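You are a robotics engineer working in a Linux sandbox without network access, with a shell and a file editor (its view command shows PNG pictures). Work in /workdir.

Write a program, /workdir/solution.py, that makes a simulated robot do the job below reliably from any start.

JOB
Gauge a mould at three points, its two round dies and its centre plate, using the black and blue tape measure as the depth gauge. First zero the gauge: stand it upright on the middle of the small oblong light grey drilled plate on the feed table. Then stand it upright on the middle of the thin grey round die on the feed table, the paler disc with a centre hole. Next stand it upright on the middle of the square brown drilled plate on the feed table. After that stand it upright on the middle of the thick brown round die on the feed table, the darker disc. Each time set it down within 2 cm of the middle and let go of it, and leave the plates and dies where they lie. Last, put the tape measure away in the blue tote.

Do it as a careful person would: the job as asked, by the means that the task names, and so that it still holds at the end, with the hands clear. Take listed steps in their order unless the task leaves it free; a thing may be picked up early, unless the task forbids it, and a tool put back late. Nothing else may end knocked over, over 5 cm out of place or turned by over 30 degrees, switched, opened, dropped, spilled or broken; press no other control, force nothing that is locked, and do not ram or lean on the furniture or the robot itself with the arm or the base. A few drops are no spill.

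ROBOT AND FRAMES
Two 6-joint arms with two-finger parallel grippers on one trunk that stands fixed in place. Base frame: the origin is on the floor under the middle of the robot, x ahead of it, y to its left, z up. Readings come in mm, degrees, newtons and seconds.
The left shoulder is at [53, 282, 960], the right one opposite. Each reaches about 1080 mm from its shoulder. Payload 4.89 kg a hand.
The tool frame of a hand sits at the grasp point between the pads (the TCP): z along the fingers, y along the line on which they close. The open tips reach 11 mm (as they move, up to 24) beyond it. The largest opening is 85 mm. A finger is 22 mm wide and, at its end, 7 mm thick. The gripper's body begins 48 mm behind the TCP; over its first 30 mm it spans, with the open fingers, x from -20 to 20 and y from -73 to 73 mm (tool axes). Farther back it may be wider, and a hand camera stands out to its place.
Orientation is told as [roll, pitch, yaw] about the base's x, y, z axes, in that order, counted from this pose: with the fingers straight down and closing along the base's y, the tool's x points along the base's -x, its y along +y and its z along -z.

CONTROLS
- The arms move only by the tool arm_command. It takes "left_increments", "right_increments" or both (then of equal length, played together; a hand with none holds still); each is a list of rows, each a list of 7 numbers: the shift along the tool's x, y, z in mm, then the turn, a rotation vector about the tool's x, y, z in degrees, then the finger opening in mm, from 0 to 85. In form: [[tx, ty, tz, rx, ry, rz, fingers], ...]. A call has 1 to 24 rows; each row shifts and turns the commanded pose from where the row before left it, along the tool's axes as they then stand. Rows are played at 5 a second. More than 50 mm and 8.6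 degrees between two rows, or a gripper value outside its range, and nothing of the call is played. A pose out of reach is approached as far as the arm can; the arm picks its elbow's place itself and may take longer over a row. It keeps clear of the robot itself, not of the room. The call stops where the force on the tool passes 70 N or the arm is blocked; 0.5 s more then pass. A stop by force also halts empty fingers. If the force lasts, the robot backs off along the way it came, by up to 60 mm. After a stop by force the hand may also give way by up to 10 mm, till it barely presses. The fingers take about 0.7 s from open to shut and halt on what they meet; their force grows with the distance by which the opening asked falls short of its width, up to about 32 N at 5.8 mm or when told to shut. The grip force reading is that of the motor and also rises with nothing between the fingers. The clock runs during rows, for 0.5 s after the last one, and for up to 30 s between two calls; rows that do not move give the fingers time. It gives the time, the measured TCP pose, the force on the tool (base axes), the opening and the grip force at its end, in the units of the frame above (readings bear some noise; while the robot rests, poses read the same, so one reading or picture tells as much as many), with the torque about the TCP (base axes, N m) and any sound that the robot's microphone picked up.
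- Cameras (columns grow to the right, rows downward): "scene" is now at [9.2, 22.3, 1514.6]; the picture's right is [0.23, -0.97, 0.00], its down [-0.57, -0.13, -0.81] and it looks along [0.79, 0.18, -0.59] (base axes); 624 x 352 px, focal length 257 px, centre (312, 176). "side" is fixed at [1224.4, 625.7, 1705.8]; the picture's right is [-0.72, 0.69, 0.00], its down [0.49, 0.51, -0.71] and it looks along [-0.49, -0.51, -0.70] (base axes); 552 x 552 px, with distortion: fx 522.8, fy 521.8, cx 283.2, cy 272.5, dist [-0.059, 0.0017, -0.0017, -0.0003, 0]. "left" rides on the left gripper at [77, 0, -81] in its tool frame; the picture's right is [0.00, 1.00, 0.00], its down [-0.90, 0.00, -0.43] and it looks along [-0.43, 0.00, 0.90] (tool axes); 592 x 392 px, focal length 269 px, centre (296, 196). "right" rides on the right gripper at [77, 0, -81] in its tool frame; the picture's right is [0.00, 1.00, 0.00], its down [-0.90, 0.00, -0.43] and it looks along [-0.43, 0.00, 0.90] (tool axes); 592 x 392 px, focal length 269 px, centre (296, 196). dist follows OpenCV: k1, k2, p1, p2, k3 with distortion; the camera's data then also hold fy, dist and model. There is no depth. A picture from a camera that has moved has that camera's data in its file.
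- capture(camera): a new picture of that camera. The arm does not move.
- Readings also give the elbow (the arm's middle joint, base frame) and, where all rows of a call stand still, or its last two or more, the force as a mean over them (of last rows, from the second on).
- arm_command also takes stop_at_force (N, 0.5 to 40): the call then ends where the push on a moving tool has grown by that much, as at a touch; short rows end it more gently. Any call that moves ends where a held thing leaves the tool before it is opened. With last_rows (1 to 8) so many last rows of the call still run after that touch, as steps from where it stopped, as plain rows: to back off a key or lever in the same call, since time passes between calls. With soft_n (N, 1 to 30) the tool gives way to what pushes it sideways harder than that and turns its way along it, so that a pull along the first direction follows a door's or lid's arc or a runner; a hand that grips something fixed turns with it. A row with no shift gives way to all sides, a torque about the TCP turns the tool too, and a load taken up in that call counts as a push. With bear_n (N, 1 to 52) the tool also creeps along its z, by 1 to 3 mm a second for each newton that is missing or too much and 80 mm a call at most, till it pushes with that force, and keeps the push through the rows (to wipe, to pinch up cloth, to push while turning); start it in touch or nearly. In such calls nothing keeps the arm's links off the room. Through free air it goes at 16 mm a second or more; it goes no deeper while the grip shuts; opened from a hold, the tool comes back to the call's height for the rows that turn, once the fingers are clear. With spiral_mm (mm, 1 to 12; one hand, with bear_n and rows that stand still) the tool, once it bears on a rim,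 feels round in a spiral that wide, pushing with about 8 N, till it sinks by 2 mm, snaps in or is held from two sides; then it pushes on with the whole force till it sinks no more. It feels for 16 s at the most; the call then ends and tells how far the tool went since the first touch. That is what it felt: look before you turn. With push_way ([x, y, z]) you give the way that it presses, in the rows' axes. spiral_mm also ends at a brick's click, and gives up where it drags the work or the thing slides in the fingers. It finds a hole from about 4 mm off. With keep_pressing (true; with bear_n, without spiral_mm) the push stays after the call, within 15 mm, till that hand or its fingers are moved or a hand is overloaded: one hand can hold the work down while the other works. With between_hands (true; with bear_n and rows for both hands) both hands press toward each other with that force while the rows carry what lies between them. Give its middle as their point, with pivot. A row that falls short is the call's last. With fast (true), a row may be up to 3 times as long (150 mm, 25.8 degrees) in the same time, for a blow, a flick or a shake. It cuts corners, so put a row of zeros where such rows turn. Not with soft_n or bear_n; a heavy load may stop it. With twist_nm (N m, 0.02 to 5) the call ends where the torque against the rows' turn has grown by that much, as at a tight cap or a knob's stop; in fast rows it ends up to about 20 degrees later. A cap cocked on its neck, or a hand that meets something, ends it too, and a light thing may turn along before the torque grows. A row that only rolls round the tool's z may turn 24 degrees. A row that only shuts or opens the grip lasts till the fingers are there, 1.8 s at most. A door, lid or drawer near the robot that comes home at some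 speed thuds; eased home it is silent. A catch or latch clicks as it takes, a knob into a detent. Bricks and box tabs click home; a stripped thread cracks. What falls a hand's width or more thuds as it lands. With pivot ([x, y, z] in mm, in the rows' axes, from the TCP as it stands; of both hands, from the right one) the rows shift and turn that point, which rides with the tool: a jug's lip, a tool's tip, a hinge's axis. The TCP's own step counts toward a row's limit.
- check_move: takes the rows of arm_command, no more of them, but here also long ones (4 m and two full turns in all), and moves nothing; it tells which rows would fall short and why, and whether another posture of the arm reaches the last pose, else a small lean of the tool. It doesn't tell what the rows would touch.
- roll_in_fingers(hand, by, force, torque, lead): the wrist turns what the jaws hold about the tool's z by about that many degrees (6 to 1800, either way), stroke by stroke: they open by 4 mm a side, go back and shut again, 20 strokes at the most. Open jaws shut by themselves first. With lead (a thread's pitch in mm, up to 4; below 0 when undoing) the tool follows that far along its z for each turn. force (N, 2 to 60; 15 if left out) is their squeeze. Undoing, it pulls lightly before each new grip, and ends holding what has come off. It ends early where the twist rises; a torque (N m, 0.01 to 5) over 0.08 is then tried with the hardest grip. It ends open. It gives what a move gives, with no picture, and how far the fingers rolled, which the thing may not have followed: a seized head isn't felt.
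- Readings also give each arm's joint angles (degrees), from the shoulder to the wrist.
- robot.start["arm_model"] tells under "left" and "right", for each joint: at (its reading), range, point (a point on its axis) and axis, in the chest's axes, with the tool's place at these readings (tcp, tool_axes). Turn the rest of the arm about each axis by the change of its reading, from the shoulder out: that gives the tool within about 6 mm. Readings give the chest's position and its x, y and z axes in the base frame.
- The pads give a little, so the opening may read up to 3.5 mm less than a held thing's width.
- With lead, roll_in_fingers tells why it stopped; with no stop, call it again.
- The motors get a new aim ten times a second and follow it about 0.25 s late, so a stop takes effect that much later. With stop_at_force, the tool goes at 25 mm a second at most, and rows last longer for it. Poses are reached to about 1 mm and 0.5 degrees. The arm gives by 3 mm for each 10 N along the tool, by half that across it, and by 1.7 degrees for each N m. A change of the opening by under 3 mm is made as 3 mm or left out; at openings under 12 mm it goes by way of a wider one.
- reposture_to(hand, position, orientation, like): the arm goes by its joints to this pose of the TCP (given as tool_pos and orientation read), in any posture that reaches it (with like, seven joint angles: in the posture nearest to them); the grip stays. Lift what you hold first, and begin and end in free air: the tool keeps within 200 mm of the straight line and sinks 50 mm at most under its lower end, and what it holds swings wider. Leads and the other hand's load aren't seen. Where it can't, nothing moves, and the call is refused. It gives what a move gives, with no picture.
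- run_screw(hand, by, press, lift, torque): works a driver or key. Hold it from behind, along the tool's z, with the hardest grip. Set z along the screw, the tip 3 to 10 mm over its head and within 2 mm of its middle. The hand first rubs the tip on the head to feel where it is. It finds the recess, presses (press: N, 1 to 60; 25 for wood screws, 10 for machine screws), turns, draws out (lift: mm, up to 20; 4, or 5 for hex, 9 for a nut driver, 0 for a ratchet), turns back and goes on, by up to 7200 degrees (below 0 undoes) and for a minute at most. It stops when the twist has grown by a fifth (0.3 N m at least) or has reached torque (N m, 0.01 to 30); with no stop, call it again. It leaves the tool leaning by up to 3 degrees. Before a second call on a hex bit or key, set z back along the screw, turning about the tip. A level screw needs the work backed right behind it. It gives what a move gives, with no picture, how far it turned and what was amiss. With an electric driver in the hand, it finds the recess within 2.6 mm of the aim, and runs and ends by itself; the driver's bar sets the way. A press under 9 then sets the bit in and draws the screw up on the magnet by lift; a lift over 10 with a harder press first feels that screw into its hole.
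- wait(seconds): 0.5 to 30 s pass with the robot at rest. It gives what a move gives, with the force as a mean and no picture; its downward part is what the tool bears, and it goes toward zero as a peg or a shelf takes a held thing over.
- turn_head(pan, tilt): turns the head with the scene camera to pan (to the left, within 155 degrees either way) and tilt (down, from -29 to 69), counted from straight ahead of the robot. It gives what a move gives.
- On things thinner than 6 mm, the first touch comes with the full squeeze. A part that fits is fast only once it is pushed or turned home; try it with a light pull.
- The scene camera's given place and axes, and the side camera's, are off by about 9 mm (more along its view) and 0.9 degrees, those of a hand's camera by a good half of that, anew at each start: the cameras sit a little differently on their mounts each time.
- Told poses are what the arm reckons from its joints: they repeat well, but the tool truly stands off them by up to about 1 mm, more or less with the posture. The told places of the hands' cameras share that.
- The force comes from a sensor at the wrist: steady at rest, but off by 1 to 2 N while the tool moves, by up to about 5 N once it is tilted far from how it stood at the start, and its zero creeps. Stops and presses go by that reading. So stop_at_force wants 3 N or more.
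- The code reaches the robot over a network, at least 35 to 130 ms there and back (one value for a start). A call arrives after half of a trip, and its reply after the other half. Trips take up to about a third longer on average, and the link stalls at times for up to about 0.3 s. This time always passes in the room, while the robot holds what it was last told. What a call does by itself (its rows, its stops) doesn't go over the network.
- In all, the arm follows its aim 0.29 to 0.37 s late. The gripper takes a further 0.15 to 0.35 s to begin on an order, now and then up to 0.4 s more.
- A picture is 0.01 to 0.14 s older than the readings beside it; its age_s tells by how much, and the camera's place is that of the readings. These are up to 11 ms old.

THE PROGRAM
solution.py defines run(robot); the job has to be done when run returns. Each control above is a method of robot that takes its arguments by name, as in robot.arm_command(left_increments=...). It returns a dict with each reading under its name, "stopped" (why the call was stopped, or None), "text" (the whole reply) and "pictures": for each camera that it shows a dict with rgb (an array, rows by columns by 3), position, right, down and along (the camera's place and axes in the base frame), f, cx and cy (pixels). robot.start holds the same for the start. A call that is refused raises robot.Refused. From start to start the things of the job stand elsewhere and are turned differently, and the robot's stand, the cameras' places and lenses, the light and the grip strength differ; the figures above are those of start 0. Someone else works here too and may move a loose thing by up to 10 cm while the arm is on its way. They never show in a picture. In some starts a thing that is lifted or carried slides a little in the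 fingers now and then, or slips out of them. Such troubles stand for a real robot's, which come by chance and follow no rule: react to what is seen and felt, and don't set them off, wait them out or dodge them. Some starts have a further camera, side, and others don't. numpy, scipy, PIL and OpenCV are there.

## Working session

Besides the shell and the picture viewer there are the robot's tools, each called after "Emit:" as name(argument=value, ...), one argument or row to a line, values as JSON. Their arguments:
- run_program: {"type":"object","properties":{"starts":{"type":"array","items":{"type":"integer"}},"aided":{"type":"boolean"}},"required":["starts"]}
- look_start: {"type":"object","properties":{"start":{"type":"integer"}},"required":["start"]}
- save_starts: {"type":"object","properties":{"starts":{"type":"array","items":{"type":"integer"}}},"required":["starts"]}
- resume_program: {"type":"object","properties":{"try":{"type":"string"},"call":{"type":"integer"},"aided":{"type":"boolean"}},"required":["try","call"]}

Start 0 reads:
time_s: 0.0
left_tool_pos: [535.2, 260.9, 1137.5]
left_orientation: [0.1, 0.1, -0.2]
left_contact_force: [0.0, 0.0, 0.0]
left_torque: [0.0, 0.0, 0.0]
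left_width: 85.3
left_grasp_force: 0.1
left_joint angles: [3.0, -1.2, 0.0, 92.0, 90.7, 90.1, 2.9]
left_elbow: [51.0, 413.1, 1384.9]
right_tool_pos: [521.5, -205.4, 1117.9]
right_orientation: [0.1, -0.1, 0.0]
right_contact_force: [0.0, 0.0, 0.0]
right_torque: [0.0, 0.0, 0.0]
right_width: 85.3
right_grasp_force: 0.1
right_joint angles: [9.7, -0.1, 0.0, 93.8, 93.8, 89.9, 9.7]
right_elbow: [58.3, -412.8, 1384.9]
chest position: [0.0, -0.1, 960.1]
chest axes: [[1.0, -0.0002, 0.0], [0.0002, 1.0, 0.0], [0.0, 0.0, 1.0]]
head pan, tilt: [13.2, 36.1]
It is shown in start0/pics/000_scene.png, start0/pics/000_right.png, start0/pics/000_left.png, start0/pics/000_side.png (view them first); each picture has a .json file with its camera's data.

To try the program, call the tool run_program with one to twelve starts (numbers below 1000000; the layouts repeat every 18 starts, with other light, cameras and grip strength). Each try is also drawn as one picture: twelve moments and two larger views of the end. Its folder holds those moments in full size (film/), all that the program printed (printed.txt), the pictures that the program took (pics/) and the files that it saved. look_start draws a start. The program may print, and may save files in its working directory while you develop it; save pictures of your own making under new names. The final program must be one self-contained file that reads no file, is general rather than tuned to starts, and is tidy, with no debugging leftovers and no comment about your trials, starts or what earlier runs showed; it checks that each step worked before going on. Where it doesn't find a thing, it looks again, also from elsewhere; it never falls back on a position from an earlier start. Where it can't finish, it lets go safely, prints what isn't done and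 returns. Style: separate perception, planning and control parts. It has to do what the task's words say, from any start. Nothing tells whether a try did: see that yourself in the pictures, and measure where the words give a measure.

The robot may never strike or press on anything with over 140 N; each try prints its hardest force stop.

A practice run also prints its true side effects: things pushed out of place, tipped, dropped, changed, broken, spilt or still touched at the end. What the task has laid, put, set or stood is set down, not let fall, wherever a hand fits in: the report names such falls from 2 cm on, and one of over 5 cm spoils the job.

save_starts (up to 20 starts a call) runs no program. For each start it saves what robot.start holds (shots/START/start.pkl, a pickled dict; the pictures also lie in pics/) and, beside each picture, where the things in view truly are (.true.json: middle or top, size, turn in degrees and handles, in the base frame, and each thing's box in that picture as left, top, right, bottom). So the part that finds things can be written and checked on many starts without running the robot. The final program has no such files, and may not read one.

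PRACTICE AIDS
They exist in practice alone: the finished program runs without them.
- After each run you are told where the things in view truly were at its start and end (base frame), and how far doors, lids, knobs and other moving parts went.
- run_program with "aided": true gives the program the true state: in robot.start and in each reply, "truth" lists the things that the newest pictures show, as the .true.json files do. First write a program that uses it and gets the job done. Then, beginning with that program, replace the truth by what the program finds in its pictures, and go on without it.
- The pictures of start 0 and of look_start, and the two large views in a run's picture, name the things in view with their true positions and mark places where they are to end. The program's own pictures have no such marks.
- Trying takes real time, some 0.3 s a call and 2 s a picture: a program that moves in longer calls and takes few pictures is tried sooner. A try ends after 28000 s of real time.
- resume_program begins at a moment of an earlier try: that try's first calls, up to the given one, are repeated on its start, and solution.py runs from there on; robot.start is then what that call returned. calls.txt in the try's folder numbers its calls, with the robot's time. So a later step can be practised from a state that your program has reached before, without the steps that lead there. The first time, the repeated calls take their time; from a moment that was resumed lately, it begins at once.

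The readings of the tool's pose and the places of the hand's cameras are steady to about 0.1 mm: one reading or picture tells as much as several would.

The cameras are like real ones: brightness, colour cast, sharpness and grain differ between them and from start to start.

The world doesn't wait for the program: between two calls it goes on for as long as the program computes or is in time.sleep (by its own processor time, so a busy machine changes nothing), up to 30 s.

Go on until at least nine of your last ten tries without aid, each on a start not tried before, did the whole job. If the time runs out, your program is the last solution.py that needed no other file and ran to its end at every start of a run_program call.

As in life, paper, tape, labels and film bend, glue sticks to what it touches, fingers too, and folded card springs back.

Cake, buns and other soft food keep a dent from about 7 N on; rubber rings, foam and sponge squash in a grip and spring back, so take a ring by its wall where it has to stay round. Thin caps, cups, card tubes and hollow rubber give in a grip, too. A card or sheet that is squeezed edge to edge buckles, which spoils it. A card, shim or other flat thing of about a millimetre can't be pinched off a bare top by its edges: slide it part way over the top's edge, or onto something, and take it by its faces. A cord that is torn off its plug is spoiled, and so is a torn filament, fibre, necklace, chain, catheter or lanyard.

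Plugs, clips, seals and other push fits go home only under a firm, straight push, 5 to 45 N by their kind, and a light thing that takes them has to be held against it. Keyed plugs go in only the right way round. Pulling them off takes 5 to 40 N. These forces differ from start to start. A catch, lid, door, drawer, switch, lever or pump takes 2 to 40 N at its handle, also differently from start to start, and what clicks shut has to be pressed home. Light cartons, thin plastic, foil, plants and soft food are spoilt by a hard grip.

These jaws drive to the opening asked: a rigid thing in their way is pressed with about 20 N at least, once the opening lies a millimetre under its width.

```bash
cd /workdir; ls -laR . | head -50; nproc; free -g; python3 -c "import cv2, numpy, scipy, PIL; print(cv2.__version__, numpy.__version__, scipy.__version__, PIL.__version__)"; pip list 2>/dev/null | head -50
```

```text
.:
total 16
drwxr-xr-x  4 agent agent 4096 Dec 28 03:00 .
drwxr-xr-x 22 root  root  4096 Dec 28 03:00 ..
drwxr-xr-x  2 agent agent 4096 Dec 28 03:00 pics
drwxr-xr-x  3 agent agent 4096 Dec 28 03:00 start0

./pics:
total 8
drwxr-xr-x 2 agent agent 4096 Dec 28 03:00 .
drwxr-xr-x 4 agent agent 4096 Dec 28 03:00 ..

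./start0:
total 12
drwxr-xr-x 3 agent agent 4096 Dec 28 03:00 .
drwxr-xr-x 4 agent agent 4096 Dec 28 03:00 ..
drwxr-xr-x 2 agent agent 4096 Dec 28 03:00 pics

./start0/pics:
total 1420
drwxr-xr-x 2 agent agent   4096 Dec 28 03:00 .
drwxr-xr-x 3 agent agent   4096 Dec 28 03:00 ..
-rw-r--r-- 1 agent agent    192 Jan  1  1970 000_left.json
-rw-r--r-- 1 agent agent 341801 Jan  1  1970 000_left.png
-rw-r--r-- 1 agent agent    195 Jan  1  1970 000_right.json
-rw-r--r-- 1 agent agent 304355 Jan  1  1970 000_right.png
-rw-r--r-- 1 agent agent    192 Jan  1  1970 000_scene.json
-rw-r--r-- 1 agent agent 332237 Jan  1  1970 000_scene.png
-rw-r--r-- 1 agent agent    275 Jan  1  1970 000_side.json
-rw-r--r-- 1 agent agent 441252 Jan  1  1970 000_side.png
2
               total        used        free      shared  buff/cache   available
Mem:               3           0           3           0           0           3
Swap:              0           0           0
4.12.0 2.3.5 1.16.1 12.3.0
```

View /workdir/start0/pics/000_scene.png

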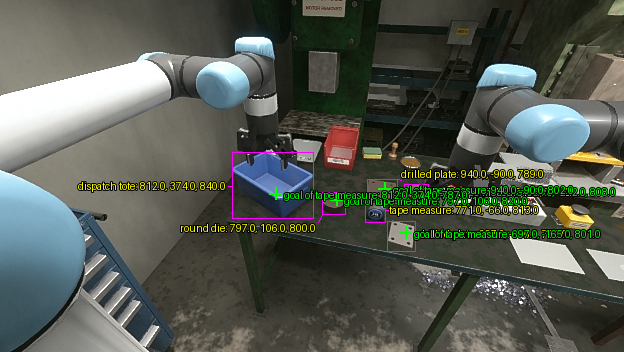

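View /workdir/start0/pics/000_right.png

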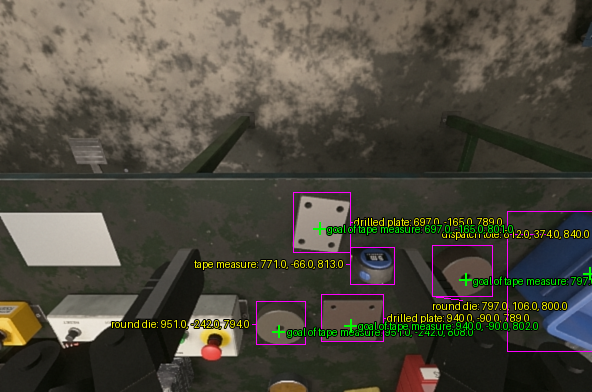

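View /workdir/start0/pics/000_left.png

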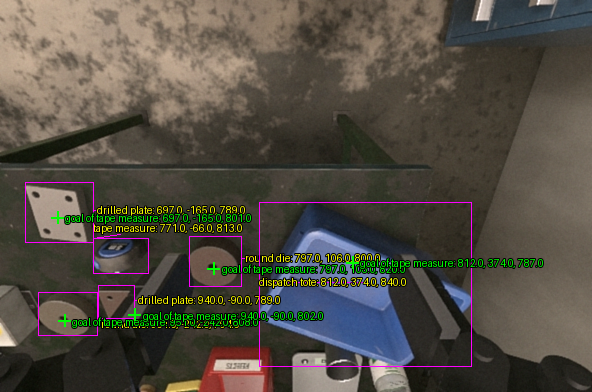

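View /workdir/start0/pics/000_side.png

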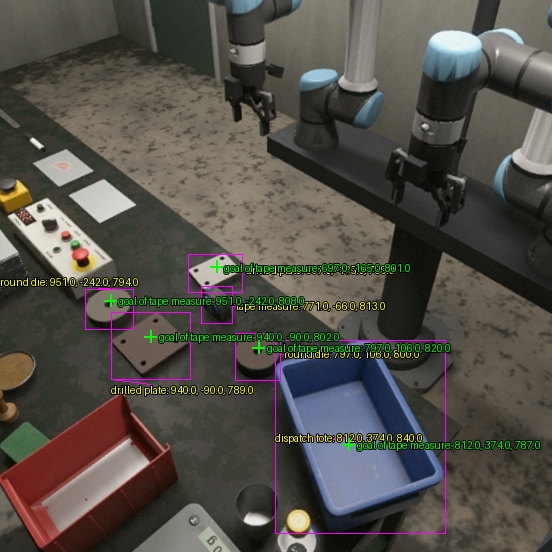

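Emit:
save_starts(
  starts=[0,1,2,3,4,5,6,7,8,9,10,11,12,13,14,15,16,17],
)

```text
shots/0: start.pkl, pics/000_scene.true.json, pics/000_right.true.json, pics/000_left.true.json, pics/000_side.true.json
shots/1: start.pkl, pics/000_scene.true.json, pics/000_right.true.json, pics/000_left.true.json, pics/000_side.true.json
shots/2: start.pkl, pics/000_scene.true.json, pics/000_right.true.json, pics/000_left.true.json, pics/000_side.true.json
shots/3: start.pkl, pics/000_scene.true.json, pics/000_right.true.json, pics/000_left.true.json, pics/000_side.true.json
shots/4: start.pkl, pics/000_scene.true.json, pics/000_right.true.json, pics/000_left.true.json, pics/000_side.true.json
shots/5: start.pkl, pics/000_scene.true.json, pics/000_right.true.json, pics/000_left.true.json, pics/000_side.true.json
shots/6: start.pkl, pics/000_scene.true.json, pics/000_right.true.json, pics/000_left.true.json, pics/000_side.true.json
shots/7: start.pkl, pics/000_scene.true.json, pics/000_right.true.json, pics/000_left.true.json, pics/000_side.true.json
shots/8: start.pkl, pics/000_scene.true.json, pics/000_right.true.json, pics/000_left.true.json, pics/000_side.true.json
shots/9: start.pkl, pics/000_scene.true.json, pics/000_right.true.json, pics/000_left.true.json, pics/000_side.true.json
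shots/10: start.pkl, pics/000_scene.true.json, pics/000_right.true.json, pics/000_left.true.json, pics/000_side.true.json
shots/11: start.pkl, pics/000_scene.true.json, pics/000_right.true.json, pics/000_left.true.json, pics/000_side.true.json
shots/12: start.pkl, pics/000_scene.true.json, pics/000_right.true.json, pics/000_left.true.json, pics/000_side.true.json
shots/13: start.pkl, pics/000_scene.true.json, pics/000_right.true.json, pics/000_left.true.json, pics/000_side.true.json
shots/14: start.pkl, pics/000_scene.true.json, pics/000_right.true.json, pics/000_left.true.json, pics/000_side.true.json
shots/15: start.pkl, pics/000_scene.true.json, pics/000_right.true.json, pics/000_left.true.json, pics/000_side.true.json
shots/16: start.pkl, pics/000_scene.true.json, pics/000_right.true.json, pics/000_left.true.json, pics/000_side.true.json
shots/17: start.pkl, pics/000_scene.true.json, pics/000_right.true.json, pics/000_left.true.json, pics/000_side.true.json
```

```bash
cd /workdir; cat start0/pics/*.json; ls -R shots | head -40
```

```text
{"position": [458.1, 261.4, 1218.9], "right": [0.002, 1.0, 0.0021], "down": [0.9033, -0.0027, 0.4291], "along": [0.4291, 0.0011, -0.9033], "f": 268.9, "cx": 296.0, "cy": 196.0, "age_s": 0.028}{"position": [444.4, -205.4, 1198.9], "right": [-0.0003, 1.0, 0.0022], "down": [0.9018, -0.0007, 0.4322], "along": [0.4322, 0.0021, -0.9018], "f": 268.9, "cx": 296.0, "cy": 196.0, "age_s": 0.042}{"position": [9.2, 22.3, 1514.6], "right": [0.2283, -0.9736, 0.0], "down": [-0.5736, -0.1345, -0.808], "along": [0.7867, 0.1845, -0.5891], "f": 256.7, "cx": 312.0, "cy": 176.0, "age_s": 0.034}{"position": [1224.4, 625.7, 1705.8], "right": [-0.722, 0.6919, 0.0], "down": [0.4867, 0.5079, -0.7107], "along": [-0.4917, -0.5131, -0.7035], "f": 522.8, "cx":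 283.2, "cy": 272.5, "fy": 521.8, "dist": [-0.059, 0.0017, -0.0017, -0.0003, 0], "model": "radial", "age_s": 0.052}shots:
0
1
10
11
12
13
14
15
16
17
2
3
4
5
6
7
8
9

shots/0:
pics
start.pkl

shots/0/pics:
000_left.json
000_left.png
000_left.true.json
000_right.json
000_right.png
000_right.true.json
000_scene.json
000_scene.png
000_scene.true.json
000_side.json
000_side.png
000_side.true.json

shots/1:
pics
```

```bash
cd /workdir; cat shots/0/pics/000_scene.true.json; echo; python3 -c "
import pickle,numpy as np
s=pickle.load(open('shots/0/start.pkl','rb'))
for k,v in s.items():
    if k=='pictures':
        for c,p in v.items():
            print(c,{a:(b if a!='rgb' else b.shape) for a,b in p.items()})
    else: print(k,':',v)
"
```

```text
{"time_s": 0.0, "things": [{"name": "tape measure", "centre": [771.0, -66.0, 813.0], "size": [72.0, 32.0, 67.0], "yaw": -90.0, "tilt": 1, "foot_top_z": [780.0, 847.0], "box": [365, 203, 385, 222]}, {"name": "drilled plate", "centre": [697.0, -165.0, 789.0], "size": [84.0, 108.0, 18.0], "yaw": 82.0, "tilt": 0, "foot_top_z": [780.0, 798.0], "box": [387, 221, 415, 251]}, {"name": "round die", "centre": [951.0, -242.0, 794.0], "size": [106.0, 106.0, 27.0], "yaw": -102.0, "tilt": 0, "foot_top_z": [780.0, 807.0], "box": [404, 184, 428, 204]}, {"name": "drilled plate", "centre": [940.0, -90.0, 789.0], "size": [123.0, 123.0, 19.0], "yaw": -90.0, "tilt": 0, "foot_top_z": [780.0, 799.0], "box": [367, 179, 397, 203]}, {"name": "round die", "centre": [797.0, 106.0, 800.0], "size": [95.0, 95.0, 39.0], "yaw": 124.0, "tilt": 0, "foot_top_z": [780.0, 819.0], "box": [322, 192, 345, 214]}, {"name": "dispatch tote", "centre": [812.0, 374.0, 840.0], "size": [300.0, 200.0, 120.0], "yaw": 64.0, "tilt": 0, "foot_top_z": [780.0, 900.0], "box": [232, 152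, 313, 218]}]}
stopped : None
text : time_s: 0.0
left_tool_pos: [535.2, 260.9, 1137.5]
left_orientation: [0.1, 0.1, -0.2]
left_contact_force: [0.0, 0.0, 0.0]
left_torque: [0.0, 0.0, 0.0]
left_width: 85.3
left_grasp_force: 0.1
left_joint angles: [3.0, -1.2, 0.0, 92.0, 90.7, 90.1, 2.9]
left_elbow: [51.0, 413.1, 1384.9]
right_tool_pos: [521.5, -205.4, 1117.9]
right_orientation: [0.1, -0.1, 0.0]
right_contact_force: [0.0, 0.0, 0.0]
right_torque: [0.0, 0.0, 0.0]
right_width: 85.3
right_grasp_force: 0.1
right_joint angles: [9.7, -0.1, 0.0, 93.8, 93.8, 89.9, 9.7]
right_elbow: [58.3, -412.8, 1384.9]
chest position: [0.0, -0.1, 960.1]
chest axes: [[1.0, -0.0002, 0.0], [0.0002, 1.0, 0.0], [0.0, 0.0, 1.0]]
head pan, tilt: [13.2, 36.1]
time_s : 0.0
left_tool_pos : [535.2, 260.9, 1137.5]
left_orientation : [0.1, 0.1, -0.2]
left_contact_force : [0.0, 0.0, 0.0]
left_torque : [0.0, 0.0, 0.0]
left_width : 85.3
left_grasp_force : 0.1
left_joint angles : [3.0, -1.2, 0.0, 92.0, 90.7, 90.1, 2.9]
left_elbow : [51.0, 413.1, 1384.9]
right_tool_pos : [521.5, -205.4, 1117.9]
right_orientation : [0.1, -0.1, 0.0]
right_contact_force : [0.0, 0.0, 0.0]
right_torque : [0.0, 0.0, 0.0]
right_width : 85.3
right_grasp_force : 0.1
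right_joint angles : [9.7, -0.1, 0.0, 93.8, 93.8, 89.9, 9.7]
right_elbow : [58.3, -412.8, 1384.9]
chest position : [0.0, -0.1, 960.1]
chest axes : [[1.0, -0.0002, 0.0], [0.0002, 1.0, 0.0], [0.0, 0.0, 1.0]]
head pan, tilt : [13.2, 36.1]
scene {'position': array([   9.2,   22.3, 1514.6]), 'right': array([ 0.2283, -0.9736,  0.    ]), 'down': array([-0.5736, -0.1345, -0.808 ]), 'along': array([ 0.7867,  0.1845, -0.5891]), 'f': 256.7, 'cx': 312.0, 'cy': 176.0, 'age_s': 0.034, 'rgb': (352, 624, 3)}
right {'position': array([ 444.4, -205.4, 1198.9]), 'right': array([-3.0e-04,  1.0e+00,  2.2e-03]), 'down': array([ 9.018e-01, -7.000e-04,  4.322e-01]), 'along': array([ 0.4322,  0.0021, -0.9018]), 'f': 268.9, 'cx': 296.0, 'cy': 196.0, 'age_s': 0.042, 'rgb': (392, 592, 3)}
left {'position': array([ 458.1,  261.4, 1218.9]), 'right': array([0.002 , 1.    , 0.0021]), 'down': array([ 0.9033, -0.0027,  0.4291]), 'along': array([ 0.4291,  0.0011, -0.9033]), 'f': 268.9, 'cx': 296.0, 'cy': 196.0, 'age_s': 0.028, 'rgb': (392, 592, 3)}
side {'position': array([1224.4,  625.7, 1705.8]), 'right': array([-0.722 ,  0.6919,  0.    ]), 'down': array([ 0.4867,  0.5079, -0.7107]), 'along': array([-0.4917, -0.5131, -0.7035]), 'f': 522.8, 'cx': 283.2, 'cy': 272.5, 'fy': 521.8, 'dist': array([-0.059 ,  0.0017, -0.0017, -0.0003,  0.    ]), 'model': 'radial', 'age_s': 0.052, 'rgb': (552, 552, 3)}
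arm_model : {'left': {'at': [3.01, -1.19, 0.0, 91.96, 90.66, 90.07, 2.86], 'range': [[-170.0, 170.0], [-95.0, 112.0], [0.0, 0.0], [2.0, 164.0], [-66.0, 273.0], [-170.0, 170.0], [-175.0, 175.0]], 'point': [[60.0, 420.0, 0.0], [52.7, 282.2, 0.0], [52.7, 282.2, 0.0], [50.8, 413.5, 424.9], [442.2, 392.9, 419.6], [435.5, 266.0, 419.6], [535.2, 260.9, 319.5]], 'axis': [[0.0, 0.0, -1.0], [0.0526, 0.9986, 0.0], [0.0, 0.0, 0.0], [0.0526, 0.9986, 0.0], [-0.0526, -0.9986, 0.0], [0.9986, -0.0526, -0.0019], [0.0018, -0.0013, 1.0]], 'slides': [False, False, False, False, False, False, False], 'tcp': [535.0, 261.1, 177.4], 'tool_axes': [[-1.0, 0.0026, 0.0018], [0.0026, 1.0, 0.0013], [-0.0018, 0.0013, -1.0]]}, 'right': {'at': [9.65, -0.09, 0.0, 93.81, 93.83, 89.95, 9.68], 'range': [[-170.0, 170.0], [-95.0, 112.0], [0.0, 0.0], [2.0, 164.0], [-66.0, 273.0], [-170.0, 170.0], [-175.0, 175.0]], 'point': [[60.0, -420.0, 0.0], [36.9, -284.0, 0.0], [36.9, -284.0, 0.0], [58.1, -413.2, 425.0], [443.8, -347.6, 399.6], [422.5, -222.4, 399.6], [521.3, -205.5, 299.8]], 'axis': [[0.0, 0.0, 1.0], [-0.1677, 0.9858, 0.0], [0.0, 0.0, 0.0], [-0.1677, 0.9858, 0.0], [0.1677, -0.9858, 0.0], [-0.9858, -0.1677, -0.0021], [0.0019, 0.0013, -1.0]], 'slides': [False, False, False, False, False, False, False], 'tcp': [521.5, -205.3, 157.8], 'tool_axes': [[-1.0, 0.0005, -0.0019], [0.0005, 1.0, 0.0013], [0.0019, 0.0013, -1.0]]}}
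```

```bash
cd /workdir; cat > summ.py <<'E'
import pickle,json,glob,sys,numpy as np
for i in map(int,sys.argv[1:]):
    s=pickle.load(open(f'shots/{i}/start.pkl','rb'))
    th={}
    for f in glob.glob(f'shots/{i}/pics/*.true.json'):
        for t in json.load(open(f))['things']:
            th[(t['name'],tuple(t['centre']))]=t
    print('==',i,s['left_tool_pos'],s['right_tool_pos'],s['left_orientation'],s['right_orientation'],s['chest position'],s['head pan, tilt'],{c:(p['rgb'].shape[:2],p['f']) for c,p in s['pictures'].items()}, s['pictures']['scene']['position'])
    for t in sorted(th.values(),key=lambda t:(t['name'],t['size'][2])):
        print('   ',t['name'],t['centre'],t['size'],t['yaw'],t['tilt'],t['foot_top_z'],{k:v for k,v in t.items() if k not in('name','centre','size','yaw','tilt','foot_top_z','box')})
E
python3 summ.py $(seq 0 17)
```

```text
== 0 [535.2, 260.9, 1137.5] [521.5, -205.4, 1117.9] [0.1, 0.1, -0.2] [0.1, -0.1, 0.0] [0.0, -0.1, 960.1] [13.2, 36.1] {'scene': ((352, 624), 256.7), 'right': ((392, 592), 268.9), 'left': ((392, 592), 268.9), 'side': ((552, 552), 522.8)} [   9.2   22.3 1514.6]
    dispatch tote [812.0, 374.0, 840.0] [300.0, 200.0, 120.0] 64.0 0 [780.0, 900.0] {}
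    drilled plate [697.0, -165.0, 789.0] [84.0, 108.0, 18.0] 82.0 0 [780.0, 798.0] {}
    drilled plate [940.0, -90.0, 789.0] [123.0, 123.0, 19.0] -90.0 0 [780.0, 799.0] {}
    round die [951.0, -242.0, 794.0] [106.0, 106.0, 27.0] -102.0 0 [780.0, 807.0] {}
    round die [797.0, 106.0, 800.0] [95.0, 95.0, 39.0] 124.0 0 [780.0, 819.0] {}
    tape measure [771.0, -66.0, 813.0] [72.0, 32.0, 67.0] -90.0 1 [780.0, 847.0] {}
== 1 [500.5, 251.9, 1220.2] [528.8, -185.3, 1117.0] [0.0, 0.0, 0.0] [0.1, -0.1, -0.1] [-0.2, -0.2, 960.0] [3.7, 48.8] {'scene': ((352, 624), 287.7), 'right': ((392, 592), 268.9), 'left': ((392, 592), 268.9), 'side': ((552, 552), 546.4)} [3.0000e-01 5.7000e+00 1.4941e+03]
    dispatch tote [696.0, 364.0, 840.0] [300.0, 200.0, 120.0] -91.0 0 [780.0, 900.0] {}
    drilled plate [697.0, -107.0, 789.0] [84.0, 108.0, 18.0] -120.0 0 [780.0, 798.0] {}
    drilled plate [918.0, -89.0, 789.0] [123.0, 123.0, 19.0] -12.0 0 [780.0, 799.0] {}
    round die [890.0, -230.0, 794.0] [106.0, 106.0, 27.0] -90.0 0 [780.0, 807.0] {}
    round die [907.0, 156.0, 800.0] [95.0, 95.0, 39.0] 109.0 0 [780.0, 819.0] {}
    tape measure [847.0, 47.0, 813.0] [72.0, 32.0, 67.0] -90.0 1 [780.0, 847.0] {}
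== 2 [538.2, 155.1, 1160.7] [603.2, -288.4, 1142.2] [0.0, 0.0, 0.0] [0.0, 0.0, 0.0] [0.0, -0.0, 959.9] [8.5, 38.0] {'scene': ((352, 624), 292.5), 'right': ((392, 592), 268.9), 'left': ((392, 592), 268.9), 'side': ((552, 552), 493.1)} [   9.3   14.2 1511.3]Traceback (most recent call last):
  File "/workdir/summ.py", line 9, in <module>
    for t in sorted(th.values(),key=lambda t:(t['name'],t['size'][2])):
             ~~~~~~^^^^^^^^^^^^^^^^^^^^^^^^^^^^^^^^^^^^^^^^^^^^^^^^^^^
  File "/workdir/summ.py", line 9, in <lambda>
    for t in sorted(th.values(),key=lambda t:(t['name'],t['size'][2])):
                                                        ~^^^^^^^^
KeyError: 'size'
```

```bash
cd /workdir; cat > summ.py <<'E'
import pickle,json,glob,sys,numpy as np
for i in map(int,sys.argv[1:]):
    s=pickle.load(open(f'shots/{i}/start.pkl','rb'))
    th={}
    for f in glob.glob(f'shots/{i}/pics/*.true.json'):
        for t in json.load(open(f))['things']:
            th[(t['name'],str(t.get('centre',t.get('top'))))]=t
    print('==',i,s['left_tool_pos'],s['right_tool_pos'],s['chest position'],s['head pan, tilt'],{c:p['f'] for c,p in s['pictures'].items()})
    for t in sorted(th.values(),key=lambda t:(t['name'],t.get('size',[0,0,0])[2])):
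        print('   ',*[v if k in('name','centre','size','yaw','tilt','foot_top_z') else (k,v) for k,v in t.items() if k!='box'])
E
python3 summ.py $(seq 0 17)
```

```text
== 0 [535.2, 260.9, 1137.5] [521.5, -205.4, 1117.9] [0.0, -0.1, 960.1] [13.2, 36.1] {'scene': 256.7, 'right': 268.9, 'left': 268.9, 'side': 522.8}
    dispatch tote [812.0, 374.0, 840.0] [300.0, 200.0, 120.0] 64.0 0 [780.0, 900.0]
    drilled plate [697.0, -165.0, 789.0] [84.0, 108.0, 18.0] 82.0 0 [780.0, 798.0]
    drilled plate [940.0, -90.0, 789.0] [123.0, 123.0, 19.0] -90.0 0 [780.0, 799.0]
    round die [951.0, -242.0, 794.0] [106.0, 106.0, 27.0] -102.0 0 [780.0, 807.0]
    round die [797.0, 106.0, 800.0] [95.0, 95.0, 39.0] 124.0 0 [780.0, 819.0]
    tape measure [771.0, -66.0, 813.0] [72.0, 32.0, 67.0] -90.0 1 [780.0, 847.0]
== 1 [500.5, 251.9, 1220.2] [528.8, -185.3, 1117.0] [-0.2, -0.2, 960.0] [3.7, 48.8] {'scene': 287.7, 'right': 268.9, 'left': 268.9, 'side': 546.4}
    dispatch tote [696.0, 364.0, 840.0] [300.0, 200.0, 120.0] -91.0 0 [780.0, 900.0]
    drilled plate [697.0, -107.0, 789.0] [84.0, 108.0, 18.0] -120.0 0 [780.0, 798.0]
    drilled plate [918.0, -89.0, 789.0] [123.0, 123.0, 19.0] -12.0 0 [780.0, 799.0]
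    round die [890.0, -230.0, 794.0] [106.0, 106.0, 27.0] -90.0 0 [780.0, 807.0]
    round die [907.0, 156.0, 800.0] [95.0, 95.0, 39.0] 109.0 0 [780.0, 819.0]
    tape measure [847.0, 47.0, 813.0] [72.0, 32.0, 67.0] -90.0 1 [780.0, 847.0]
== 2 [538.2, 155.1, 1160.7] [603.2, -288.4, 1142.2] [0.0, -0.0, 959.9] [8.5, 38.0] {'scene': 292.5, 'right': 268.9, 'left': 268.9, 'side': 493.1}
    dispatch tote [688.0, 286.0, 840.0] [300.0, 200.0, 120.0] 37.0 0 [780.0, 900.0]
    drilled plate [675.0, -254.0, 789.0] [84.0, 108.0, 18.0] -133.0 0 [780.0, 798.0]
    drilled plate [840.0, -140.0, 789.0] [123.0, 123.0, 19.0] -90.0 0 [780.0, 799.0]
    emergency stop knob [835.0, -420.0, 869.0] ('handles', [[835.0, -420.0, 870.0]]) ('moves', 'slides') ('axis', [0.0, 0.0, -1.0]) ('now', 0.0) ('shut_open', [0.0, 8.0])
    round die [917.0, -275.0, 794.0] [106.0, 106.0, 27.0] 95.0 0 [780.0, 807.0]
    round die [777.0, 26.0, 800.0] [95.0, 95.0, 39.0] -75.0 0 [780.0, 819.0]
    start button [820.0, -485.0, 852.0] ('moves', 'slides') ('axis', [0.0, 0.0, -1.0]) ('now', -0.0) ('shut_open', [0.0, 5.0])
    stop button [820.0, -535.0, 852.0] ('moves', 'slides') ('axis', [0.0, 0.0, -1.0]) ('now', -0.0) ('shut_open', [0.0, 5.0])
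    tape measure [733.0, -100.0, 813.0] [72.0, 32.0, 67.0] -90.0 1 [780.0, 847.0]
== 3 [512.8, 226.2, 1122.5] [507.5, -238.7, 1161.8] [0.1, 0.0, 960.0] [15.1, 47.1] {'scene': 286.5, 'right': 268.9, 'left': 268.9, 'side': 501.3}
    dispatch tote [793.0, 273.0, 840.0] [300.0, 200.0, 120.0] -80.0 0 [780.0, 900.0]
    drilled plate [634.0, -191.0, 789.0] [84.0, 108.0, 18.0] -17.0 0 [780.0, 798.0]
    drilled plate [924.0, -142.0, 789.0] [123.0, 123.0, 19.0] -11.0 0 [780.0, 799.0]
    round die [799.0, -295.0, 794.0] [106.0, 106.0, 27.0] 93.0 0 [780.0, 807.0]
    round die [780.0, 29.0, 800.0] [95.0, 95.0, 39.0] 9.0 0 [780.0, 819.0]
    tape measure [683.0, -43.0, 813.0] [72.0, 32.0, 67.0] -90.0 1 [780.0, 847.0]
== 4 [571.0, 186.8, 1146.8] [559.2, -317.8, 1118.8] [-0.0, -0.1, 959.9] [-6.2, 42.3] {'scene': 230.8, 'right': 268.9, 'left': 268.9, 'side': 617.4}
    dispatch tote [652.0, 297.0, 840.0] [300.0, 200.0, 120.0] -58.0 0 [780.0, 900.0]
    drilled plate [632.0, -264.0, 789.0] [84.0, 108.0, 18.0] 131.0 0 [780.0, 798.0]
    drilled plate [840.0, -140.0, 789.0] [123.0, 123.0, 19.0] -90.0 0 [780.0, 799.0]
    emergency stop knob [835.0, -420.0, 869.0] ('handles', [[835.0, -420.0, 870.0]]) ('moves', 'slides') ('axis', [0.0, 0.0, -1.0]) ('now', 0.0) ('shut_open', [0.0, 8.0])
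    lid [930.0, 405.0, 990.0] [32.0, 32.0, 13.0] -90.0 0 [983.0, 996.0]
    round die [906.0, -291.0, 794.0] [106.0, 106.0, 27.0] 29.0 0 [780.0, 807.0]
    round die [843.0, 36.0, 800.0] [95.0, 95.0, 39.0] -74.0 0 [780.0, 819.0]
    start button [820.0, -485.0, 852.0] ('moves', 'slides') ('axis', [0.0, 0.0, -1.0]) ('now', -0.0) ('shut_open', [0.0, 5.0])
    stop button [820.0, -535.0, 852.0] ('moves', 'slides') ('axis', [0.0, 0.0, -1.0]) ('now', -0.0) ('shut_open', [0.0, 5.0])
    tape measure [710.0, -121.0, 813.0] [72.0, 32.0, 67.0] -90.0 1 [780.0, 847.0]
== 5 [550.0, 108.8, 1116.3] [579.8, -376.1, 1176.0] [-0.1, 0.0, 960.0] [6.1, 49.6] {'scene': 281.2, 'right': 268.9, 'left': 268.9, 'side': 486.3}
    dispatch tote [726.0, 208.0, 840.0] [300.0, 200.0, 120.0] -178.0 0 [780.0, 900.0]
    drilled plate [603.0, -207.0, 789.0] [84.0, 108.0, 18.0] 177.0 0 [780.0, 798.0]
    drilled plate [840.0, -140.0, 789.0] [123.0, 123.0, 19.0] -90.0 0 [780.0, 799.0]
    emergency stop knob [835.0, -420.0, 869.0] ('handles', [[835.0, -420.0, 870.0]]) ('moves', 'slides') ('axis', [0.0, 0.0, -1.0]) ('now', 0.0) ('shut_open', [0.0, 8.0])
    round die [856.0, -309.0, 794.0] [106.0, 106.0, 27.0] -20.0 0 [780.0, 807.0]
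    round die [843.0, 19.0, 800.0] [95.0, 95.0, 39.0] -114.0 0 [780.0, 819.0]
    start button [820.0, -485.0, 852.0] ('moves', 'slides') ('axis', [0.0, 0.0, -1.0]) ('now', -0.0) ('shut_open', [0.0, 5.0])
    stop button [820.0, -535.0, 852.0] ('moves', 'slides') ('axis', [0.0, 0.0, -1.0]) ('now', -0.0) ('shut_open', [0.0, 5.0])
    tape measure [734.0, -64.0, 813.0] [72.0, 32.0, 67.0] -90.0 1 [780.0, 847.0]
== 6 [521.3, 205.8, 1199.9] [542.6, -141.5, 1113.0] [0.0, 0.2, 959.9] [19.7, 52.7] {'scene': 214.1, 'right': 268.9, 'left': 268.9, 'side': 463.3}
    dispatch tote [675.0, 387.0, 840.0] [300.0, 200.0, 120.0] 74.0 0 [780.0, 900.0]
    drilled plate [577.0, -130.0, 789.0] [84.0, 108.0, 18.0] -132.0 0 [780.0, 798.0]
    drilled plate [840.0, -40.0, 789.0] [123.0, 123.0, 19.0] -90.0 0 [780.0, 799.0]
    emergency stop knob [835.0, -320.0, 869.0] ('handles', [[835.0, -320.0, 870.0]]) ('moves', 'slides') ('axis', [0.0, 0.0, -1.0]) ('now', 0.0) ('shut_open', [0.0, 8.0])
    round die [834.0, -201.0, 794.0] [106.0, 106.0, 27.0] 138.0 0 [780.0, 807.0]
    round die [831.0, 117.0, 800.0] [95.0, 95.0, 39.0] -175.0 0 [780.0, 819.0]
    tape measure [625.0, 100.0, 813.0] [72.0, 32.0, 67.0] -90.0 1 [780.0, 847.0]
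== 7 [526.7, 190.9, 1191.9] [536.1, -162.3, 1119.1] [0.1, 0.2, 960.1] [6.8, 39.2] {'scene': 280.2, 'right': 268.9, 'left': 268.9, 'side': 531.9}
    dispatch tote [745.0, 367.0, 840.0] [300.0, 200.0, 120.0] -1.0 0 [780.0, 900.0]
    drilled plate [669.0, -135.0, 789.0] [84.0, 108.0, 18.0] -54.0 0 [780.0, 798.0]
    drilled plate [890.0, -40.0, 789.0] [123.0, 123.0, 19.0] -90.0 0 [780.0, 799.0]
    round die [888.0, -215.0, 795.0] [106.0, 106.0, 27.0] -44.0 2 [779.0, 811.0]
    round die [946.0, 114.0, 800.0] [95.0, 95.0, 39.0] 27.0 0 [780.0, 819.0]
    tape measure [684.0, 15.0, 813.0] [72.0, 32.0, 67.0] -90.0 1 [780.0, 847.0]
== 8 [532.8, 173.1, 1141.1] [533.7, -171.3, 1148.3] [-0.1, -0.3, 959.8] [15.9, 40.6] {'scene': 255.3, 'right': 268.9, 'left': 268.9, 'side': 578.9}
    dispatch tote [679.0, 388.0, 840.0] [300.0, 200.0, 120.0] -7.0 0 [780.0, 900.0]
    drilled plate [644.0, -189.0, 789.0] [84.0, 108.0, 18.0] -88.0 0 [780.0, 798.0]
    drilled plate [890.0, -90.0, 789.0] [123.0, 123.0, 19.0] -90.0 0 [780.0, 799.0]
    round die [787.0, -258.0, 794.0] [106.0, 106.0, 27.0] -160.0 0 [780.0, 807.0]
    round die [904.0, 92.0, 800.0] [95.0, 95.0, 39.0] 97.0 0 [780.0, 819.0]
    tape measure [751.0, 26.0, 813.0] [72.0, 32.0, 67.0] -90.0 1 [780.0, 847.0]
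== 9 [531.2, 178.8, 1147.0] [505.6, -243.4, 1209.8] [0.0, 0.0, 959.9] [11.5, 48.7] {'scene': 250.9, 'right': 268.9, 'left': 268.9, 'side': 462.8}
    dispatch tote [676.0, 262.0, 840.0] [300.0, 200.0, 120.0] -82.0 0 [780.0, 900.0]
    drilled plate [637.0, -197.0, 789.0] [84.0, 108.0, 18.0] -135.0 0 [780.0, 798.0]
    drilled plate [851.0, -132.0, 789.0] [123.0, 123.0, 19.0] -113.0 0 [780.0, 799.0]
    round die [859.0, -305.0, 794.0] [106.0, 106.0, 27.0] -161.0 0 [780.0, 807.0]
    round die [829.0, 23.0, 800.0] [95.0, 95.0, 39.0] -172.0 0 [780.0, 819.0]
    tape measure [715.0, -52.0, 813.0] [72.0, 32.0, 67.0] -90.0 1 [780.0, 847.0]
== 10 [508.6, 237.3, 1128.5] [513.1, -225.9, 1136.8] [0.1, 0.1, 959.9] [12.0, 41.2] {'scene': 285.3, 'right': 268.9, 'left': 268.9, 'side': 592.9}
    dispatch tote [729.0, 271.0, 840.0] [300.0, 200.0, 120.0] 176.0 0 [780.0, 900.0]
    drilled plate [753.0, -212.0, 789.0] [84.0, 108.0, 18.0] 84.0 0 [780.0, 798.0]
    drilled plate [890.0, -90.0, 789.0] [123.0, 123.0, 19.0] -90.0 0 [780.0, 799.0]
    round die [968.0, -242.0, 794.0] [106.0, 106.0, 27.0] 52.0 0 [780.0, 807.0]
    round die [858.0, 57.0, 800.0] [95.0, 95.0, 39.0] -176.0 0 [780.0, 819.0]
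    tape measure [726.0, -53.0, 813.0] [72.0, 32.0, 67.0] -90.0 1 [780.0, 847.0]
== 11 [533.5, 172.1, 1151.4] [511.4, -230.2, 1198.8] [0.1, 0.1, 959.9] [10.7, 55.0] {'scene': 228.0, 'right': 268.9, 'left': 268.9, 'side': 659.1}
    dispatch tote [640.0, 300.0, 840.0] [300.0, 200.0, 120.0] -92.0 0 [780.0, 900.0]
    drilled plate [592.0, -246.0, 789.0] [84.0, 108.0, 18.0] -95.0 0 [780.0, 798.0]
    drilled plate [823.0, -143.0, 789.0] [123.0, 123.0, 19.0] -90.0 0 [780.0, 799.0]
    round die [810.0, -311.0, 794.0] [106.0, 106.0, 27.0] -118.0 0 [780.0, 807.0]
    round die [846.0, 20.0, 800.0] [95.0, 95.0, 39.0] -168.0 0 [780.0, 819.0]
    tape measure [709.0, -124.0, 813.0] [72.0, 32.0, 67.0] -90.0 1 [780.0, 847.0]
== 12 [521.5, 205.8, 1176.3] [493.2, -267.7, 1143.8] [-0.0, 0.0, 959.9] [-0.8, 31.5] {'scene': 211.7, 'right': 268.9, 'left': 268.9, 'side': 691.6}
    dispatch tote [777.0, 231.0, 840.0] [300.0, 200.0, 120.0] 97.0 0 [780.0, 900.0]
    drilled plate [732.0, -259.0, 789.0] [84.0, 108.0, 18.0] -157.0 0 [780.0, 798.0]
    drilled plate [890.0, -140.0, 789.0] [123.0, 123.0, 19.0] -90.0 0 [780.0, 799.0]
    round die [905.0, -286.0, 794.0] [106.0, 106.0, 27.0] -83.0 0 [780.0, 807.0]
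    round die [890.0, 0.0, 800.0] [95.0, 95.0, 39.0] -90.0 0 [780.0, 819.0]
    tape measure [780.0, -90.0, 813.0] [72.0, 32.0, 67.0] -90.0 1 [780.0, 847.0]
== 13 [598.0, 362.8, 1167.9] [556.0, -224.8, 1153.3] [0.0, -0.1, 960.0] [9.8, 50.9] {'scene': 223.7, 'right': 268.9, 'left': 268.9, 'side': 601.8}
    dispatch tote [725.0, 402.0, 840.0] [300.0, 200.0, 120.0] -91.0 0 [780.0, 900.0]
    drilled plate [636.0, -124.0, 789.0] [84.0, 108.0, 18.0] 117.0 0 [780.0, 798.0]
    drilled plate [827.0, -36.0, 789.0] [123.0, 123.0, 19.0] -10.0 0 [780.0, 799.0]
    emergency stop knob [885.0, -320.0, 869.0] ('handles', [[885.0, -320.0, 870.0]]) ('moves', 'slides') ('axis', [0.0, 0.0, -1.0]) ('now', 0.0) ('shut_open', [0.0, 8.0])
    lid [980.0, 505.0, 990.0] [32.0, 32.0, 13.0] -90.0 0 [983.0, 996.0]
    round die [796.0, -217.0, 794.0] [106.0, 106.0, 27.0] 81.0 0 [780.0, 807.0]
    round die [919.0, 129.0, 800.0] [95.0, 95.0, 39.0] -100.0 0 [780.0, 819.0]
    tape measure [667.0, 66.0, 813.0] [72.0, 32.0, 67.0] -90.0 1 [780.0, 847.0]
== 14 [516.3, 218.0, 1124.2] [594.9, -255.8, 1132.5] [0.1, 0.0, 960.2] [12.8, 45.3] {'scene': 245.2, 'right': 268.9, 'left': 268.9, 'side': 493.6}
    dispatch tote [588.0, 302.0, 840.0] [300.0, 200.0, 120.0] -66.0 0 [780.0, 900.0]
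    drilled plate [602.0, -238.0, 789.0] [84.0, 108.0, 18.0] 91.0 0 [780.0, 798.0]
    drilled plate [771.0, -118.0, 789.0] [123.0, 123.0, 19.0] -175.0 0 [780.0, 799.0]
    emergency stop knob [735.0, -420.0, 869.0] ('handles', [[735.0, -420.0, 870.0]]) ('moves', 'slides') ('axis', [0.0, 0.0, -1.0]) ('now', 0.0) ('shut_open', [0.0, 8.0])
    lid [830.0, 405.0, 990.0] [32.0, 32.0, 13.0] -90.0 0 [983.0, 996.0]
    round die [812.0, -270.0, 794.0] [106.0, 106.0, 27.0] 2.0 0 [780.0, 807.0]
    round die [783.0, 43.0, 800.0] [95.0, 95.0, 39.0] 133.0 0 [780.0, 819.0]
    start button [720.0, -485.0, 852.0] ('moves', 'slides') ('axis', [0.0, 0.0, -1.0]) ('now', -0.0) ('shut_open', [0.0, 5.0])
    steel cup [825.0, 310.0, 825.0] [70.0, 68.0, 90.0] -90.0 0 [780.0, 870.0]
    stop button [720.0, -535.0, 852.0] ('moves', 'slides') ('axis', [0.0, 0.0, -1.0]) ('now', -0.0) ('shut_open', [0.0, 5.0])
    tape measure [530.0, -63.0, 813.0] [72.0, 32.0, 67.0] -90.0 1 [780.0, 847.0]
    water bottle [830.0, 405.0, 886.0] [64.0, 64.0, 213.0] -90.0 0 [780.0, 993.0]
== 15 [513.8, 224.3, 1171.7] [507.6, -236.2, 1201.6] [-0.2, -0.0, 960.0] [7.8, 30.3] {'scene': 244.5, 'right': 268.9, 'left': 268.9, 'side': 499.9}
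    dispatch tote [739.0, 382.0, 840.0] [300.0, 200.0, 120.0] 90.0 0 [780.0, 900.0]
    drilled plate [730.0, -110.0, 789.0] [84.0, 108.0, 18.0] -90.0 0 [780.0, 798.0]
    drilled plate [952.0, -85.0, 789.0] [123.0, 123.0, 19.0] -121.0 0 [780.0, 799.0]
    round die [747.0, -239.0, 794.0] [106.0, 106.0, 27.0] 91.0 0 [780.0, 807.0]
    round die [926.0, 95.0, 800.0] [95.0, 95.0, 39.0] 96.0 0 [780.0, 819.0]
    tape measure [729.0, 68.0, 813.0] [72.0, 32.0, 67.0] -90.0 1 [780.0, 847.0]
== 16 [533.0, 173.5, 1171.7] [499.1, -254.8, 1213.0] [0.1, -0.1, 959.9] [19.2, 47.6] {'scene': 247.4, 'right': 268.9, 'left': 268.9, 'side': 623.8}
    dispatch tote [649.0, 286.0, 840.0] [300.0, 200.0, 120.0] 13.0 0 [780.0, 900.0]
    drilled plate [656.0, -189.0, 789.0] [84.0, 108.0, 18.0] -76.0 0 [780.0, 798.0]
    drilled plate [840.0, -140.0, 789.0] [123.0, 123.0, 19.0] -90.0 0 [780.0, 799.0]
    round die [850.0, -310.0, 794.0] [106.0, 106.0, 27.0] 67.0 0 [780.0, 807.0]
    round die [788.0, 70.0, 800.0] [95.0, 95.0, 39.0] -14.0 0 [780.0, 819.0]
    tape measure [584.0, -77.0, 813.0] [72.0, 32.0, 67.0] -90.0 1 [780.0, 847.0]
== 17 [445.3, 163.2, 1212.4] [457.6, -324.2, 1163.7] [-0.1, -0.0, 960.0] [-1.2, 47.8] {'scene': 249.8, 'right': 268.9, 'left': 268.9, 'side': 483.4}
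    dispatch tote [443.0, 243.0, 840.0] [300.0, 200.0, 120.0] 70.0 0 [780.0, 900.0]
    drilled plate [454.0, -237.0, 789.0] [84.0, 108.0, 18.0] -40.0 0 [780.0, 798.0]
    drilled plate [640.0, -140.0, 789.0] [123.0, 123.0, 19.0] -90.0 0 [780.0, 799.0]
    emergency stop knob [635.0, -420.0, 869.0] ('handles', [[635.0, -420.0, 870.0]]) ('moves', 'slides') ('axis', [0.0, 0.0, -1.0]) ('now', 0.0) ('shut_open', [0.0, 8.0])
    lid [730.0, 405.0, 990.0] [32.0, 32.0, 13.0] -90.0 0 [983.0, 996.0]
    mode selector [630.0, -600.0, 854.0] ('handles', [[630.0, -600.0, 861.0]]) ('moves', 'turns') ('axis', [0.0, 0.0, 1.0]) ('pivot', [630.0, -600.0, 840.0]) ('now', 0.0) ('shut_open', [0.0, 60.0])
    round die [738.0, -306.0, 794.0] [106.0, 106.0, 27.0] -175.0 0 [780.0, 807.0]
    round die [684.0, 40.0, 800.0] [95.0, 95.0, 39.0] 43.0 0 [780.0, 819.0]
    start button [620.0, -485.0, 852.0] ('moves', 'slides') ('axis', [0.0, 0.0, -1.0]) ('now', -0.0) ('shut_open', [0.0, 5.0])
    stop button [620.0, -535.0, 852.0] ('moves', 'slides') ('axis', [0.0, 0.0, -1.0]) ('now', -0.0) ('shut_open', [0.0, 5.0])
    tape measure [496.0, -68.0, 813.0] [72.0, 32.0, 67.0] -90.0 1 [780.0, 847.0]
```

```bash
cd /workdir; mkdir -p viz; cat > mont.py <<'E'
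import pickle,sys,numpy as np,cv2
cam=sys.argv[1]; out=sys.argv[2]; ncol=int(sys.argv[3])
ims=[]
for i in map(int,sys.argv[4:]):
    s=pickle.load(open(f'shots/{i}/start.pkl','rb'))
    if cam not in s['pictures']: continue
    im=s['pictures'][cam]['rgb'][:,:,::-1].copy()
    cv2.putText(im,str(i),(5,20),0,0.7,(0,255,255),2)
    ims.append(im)
while len(ims)%ncol: ims.append(ims[0]*0)
cv2.imwrite(out,np.vstack([np.hstack(ims[i:i+ncol]) for i in range(0,len(ims),ncol)]))
E
python3 mont.py scene viz/sceneA.png 3 0 1 2 3 4 5 6 7 8
python3 mont.py scene viz/sceneB.png 3 9 10 11 12 13 14 15 16 17
python3 mont.py right viz/rightA.png 3 0 1 2 3 4 5 6 7 8
python3 mont.py side viz/sideA.png 3 0 1 2 3 4 5
```

```text
(no output)
```

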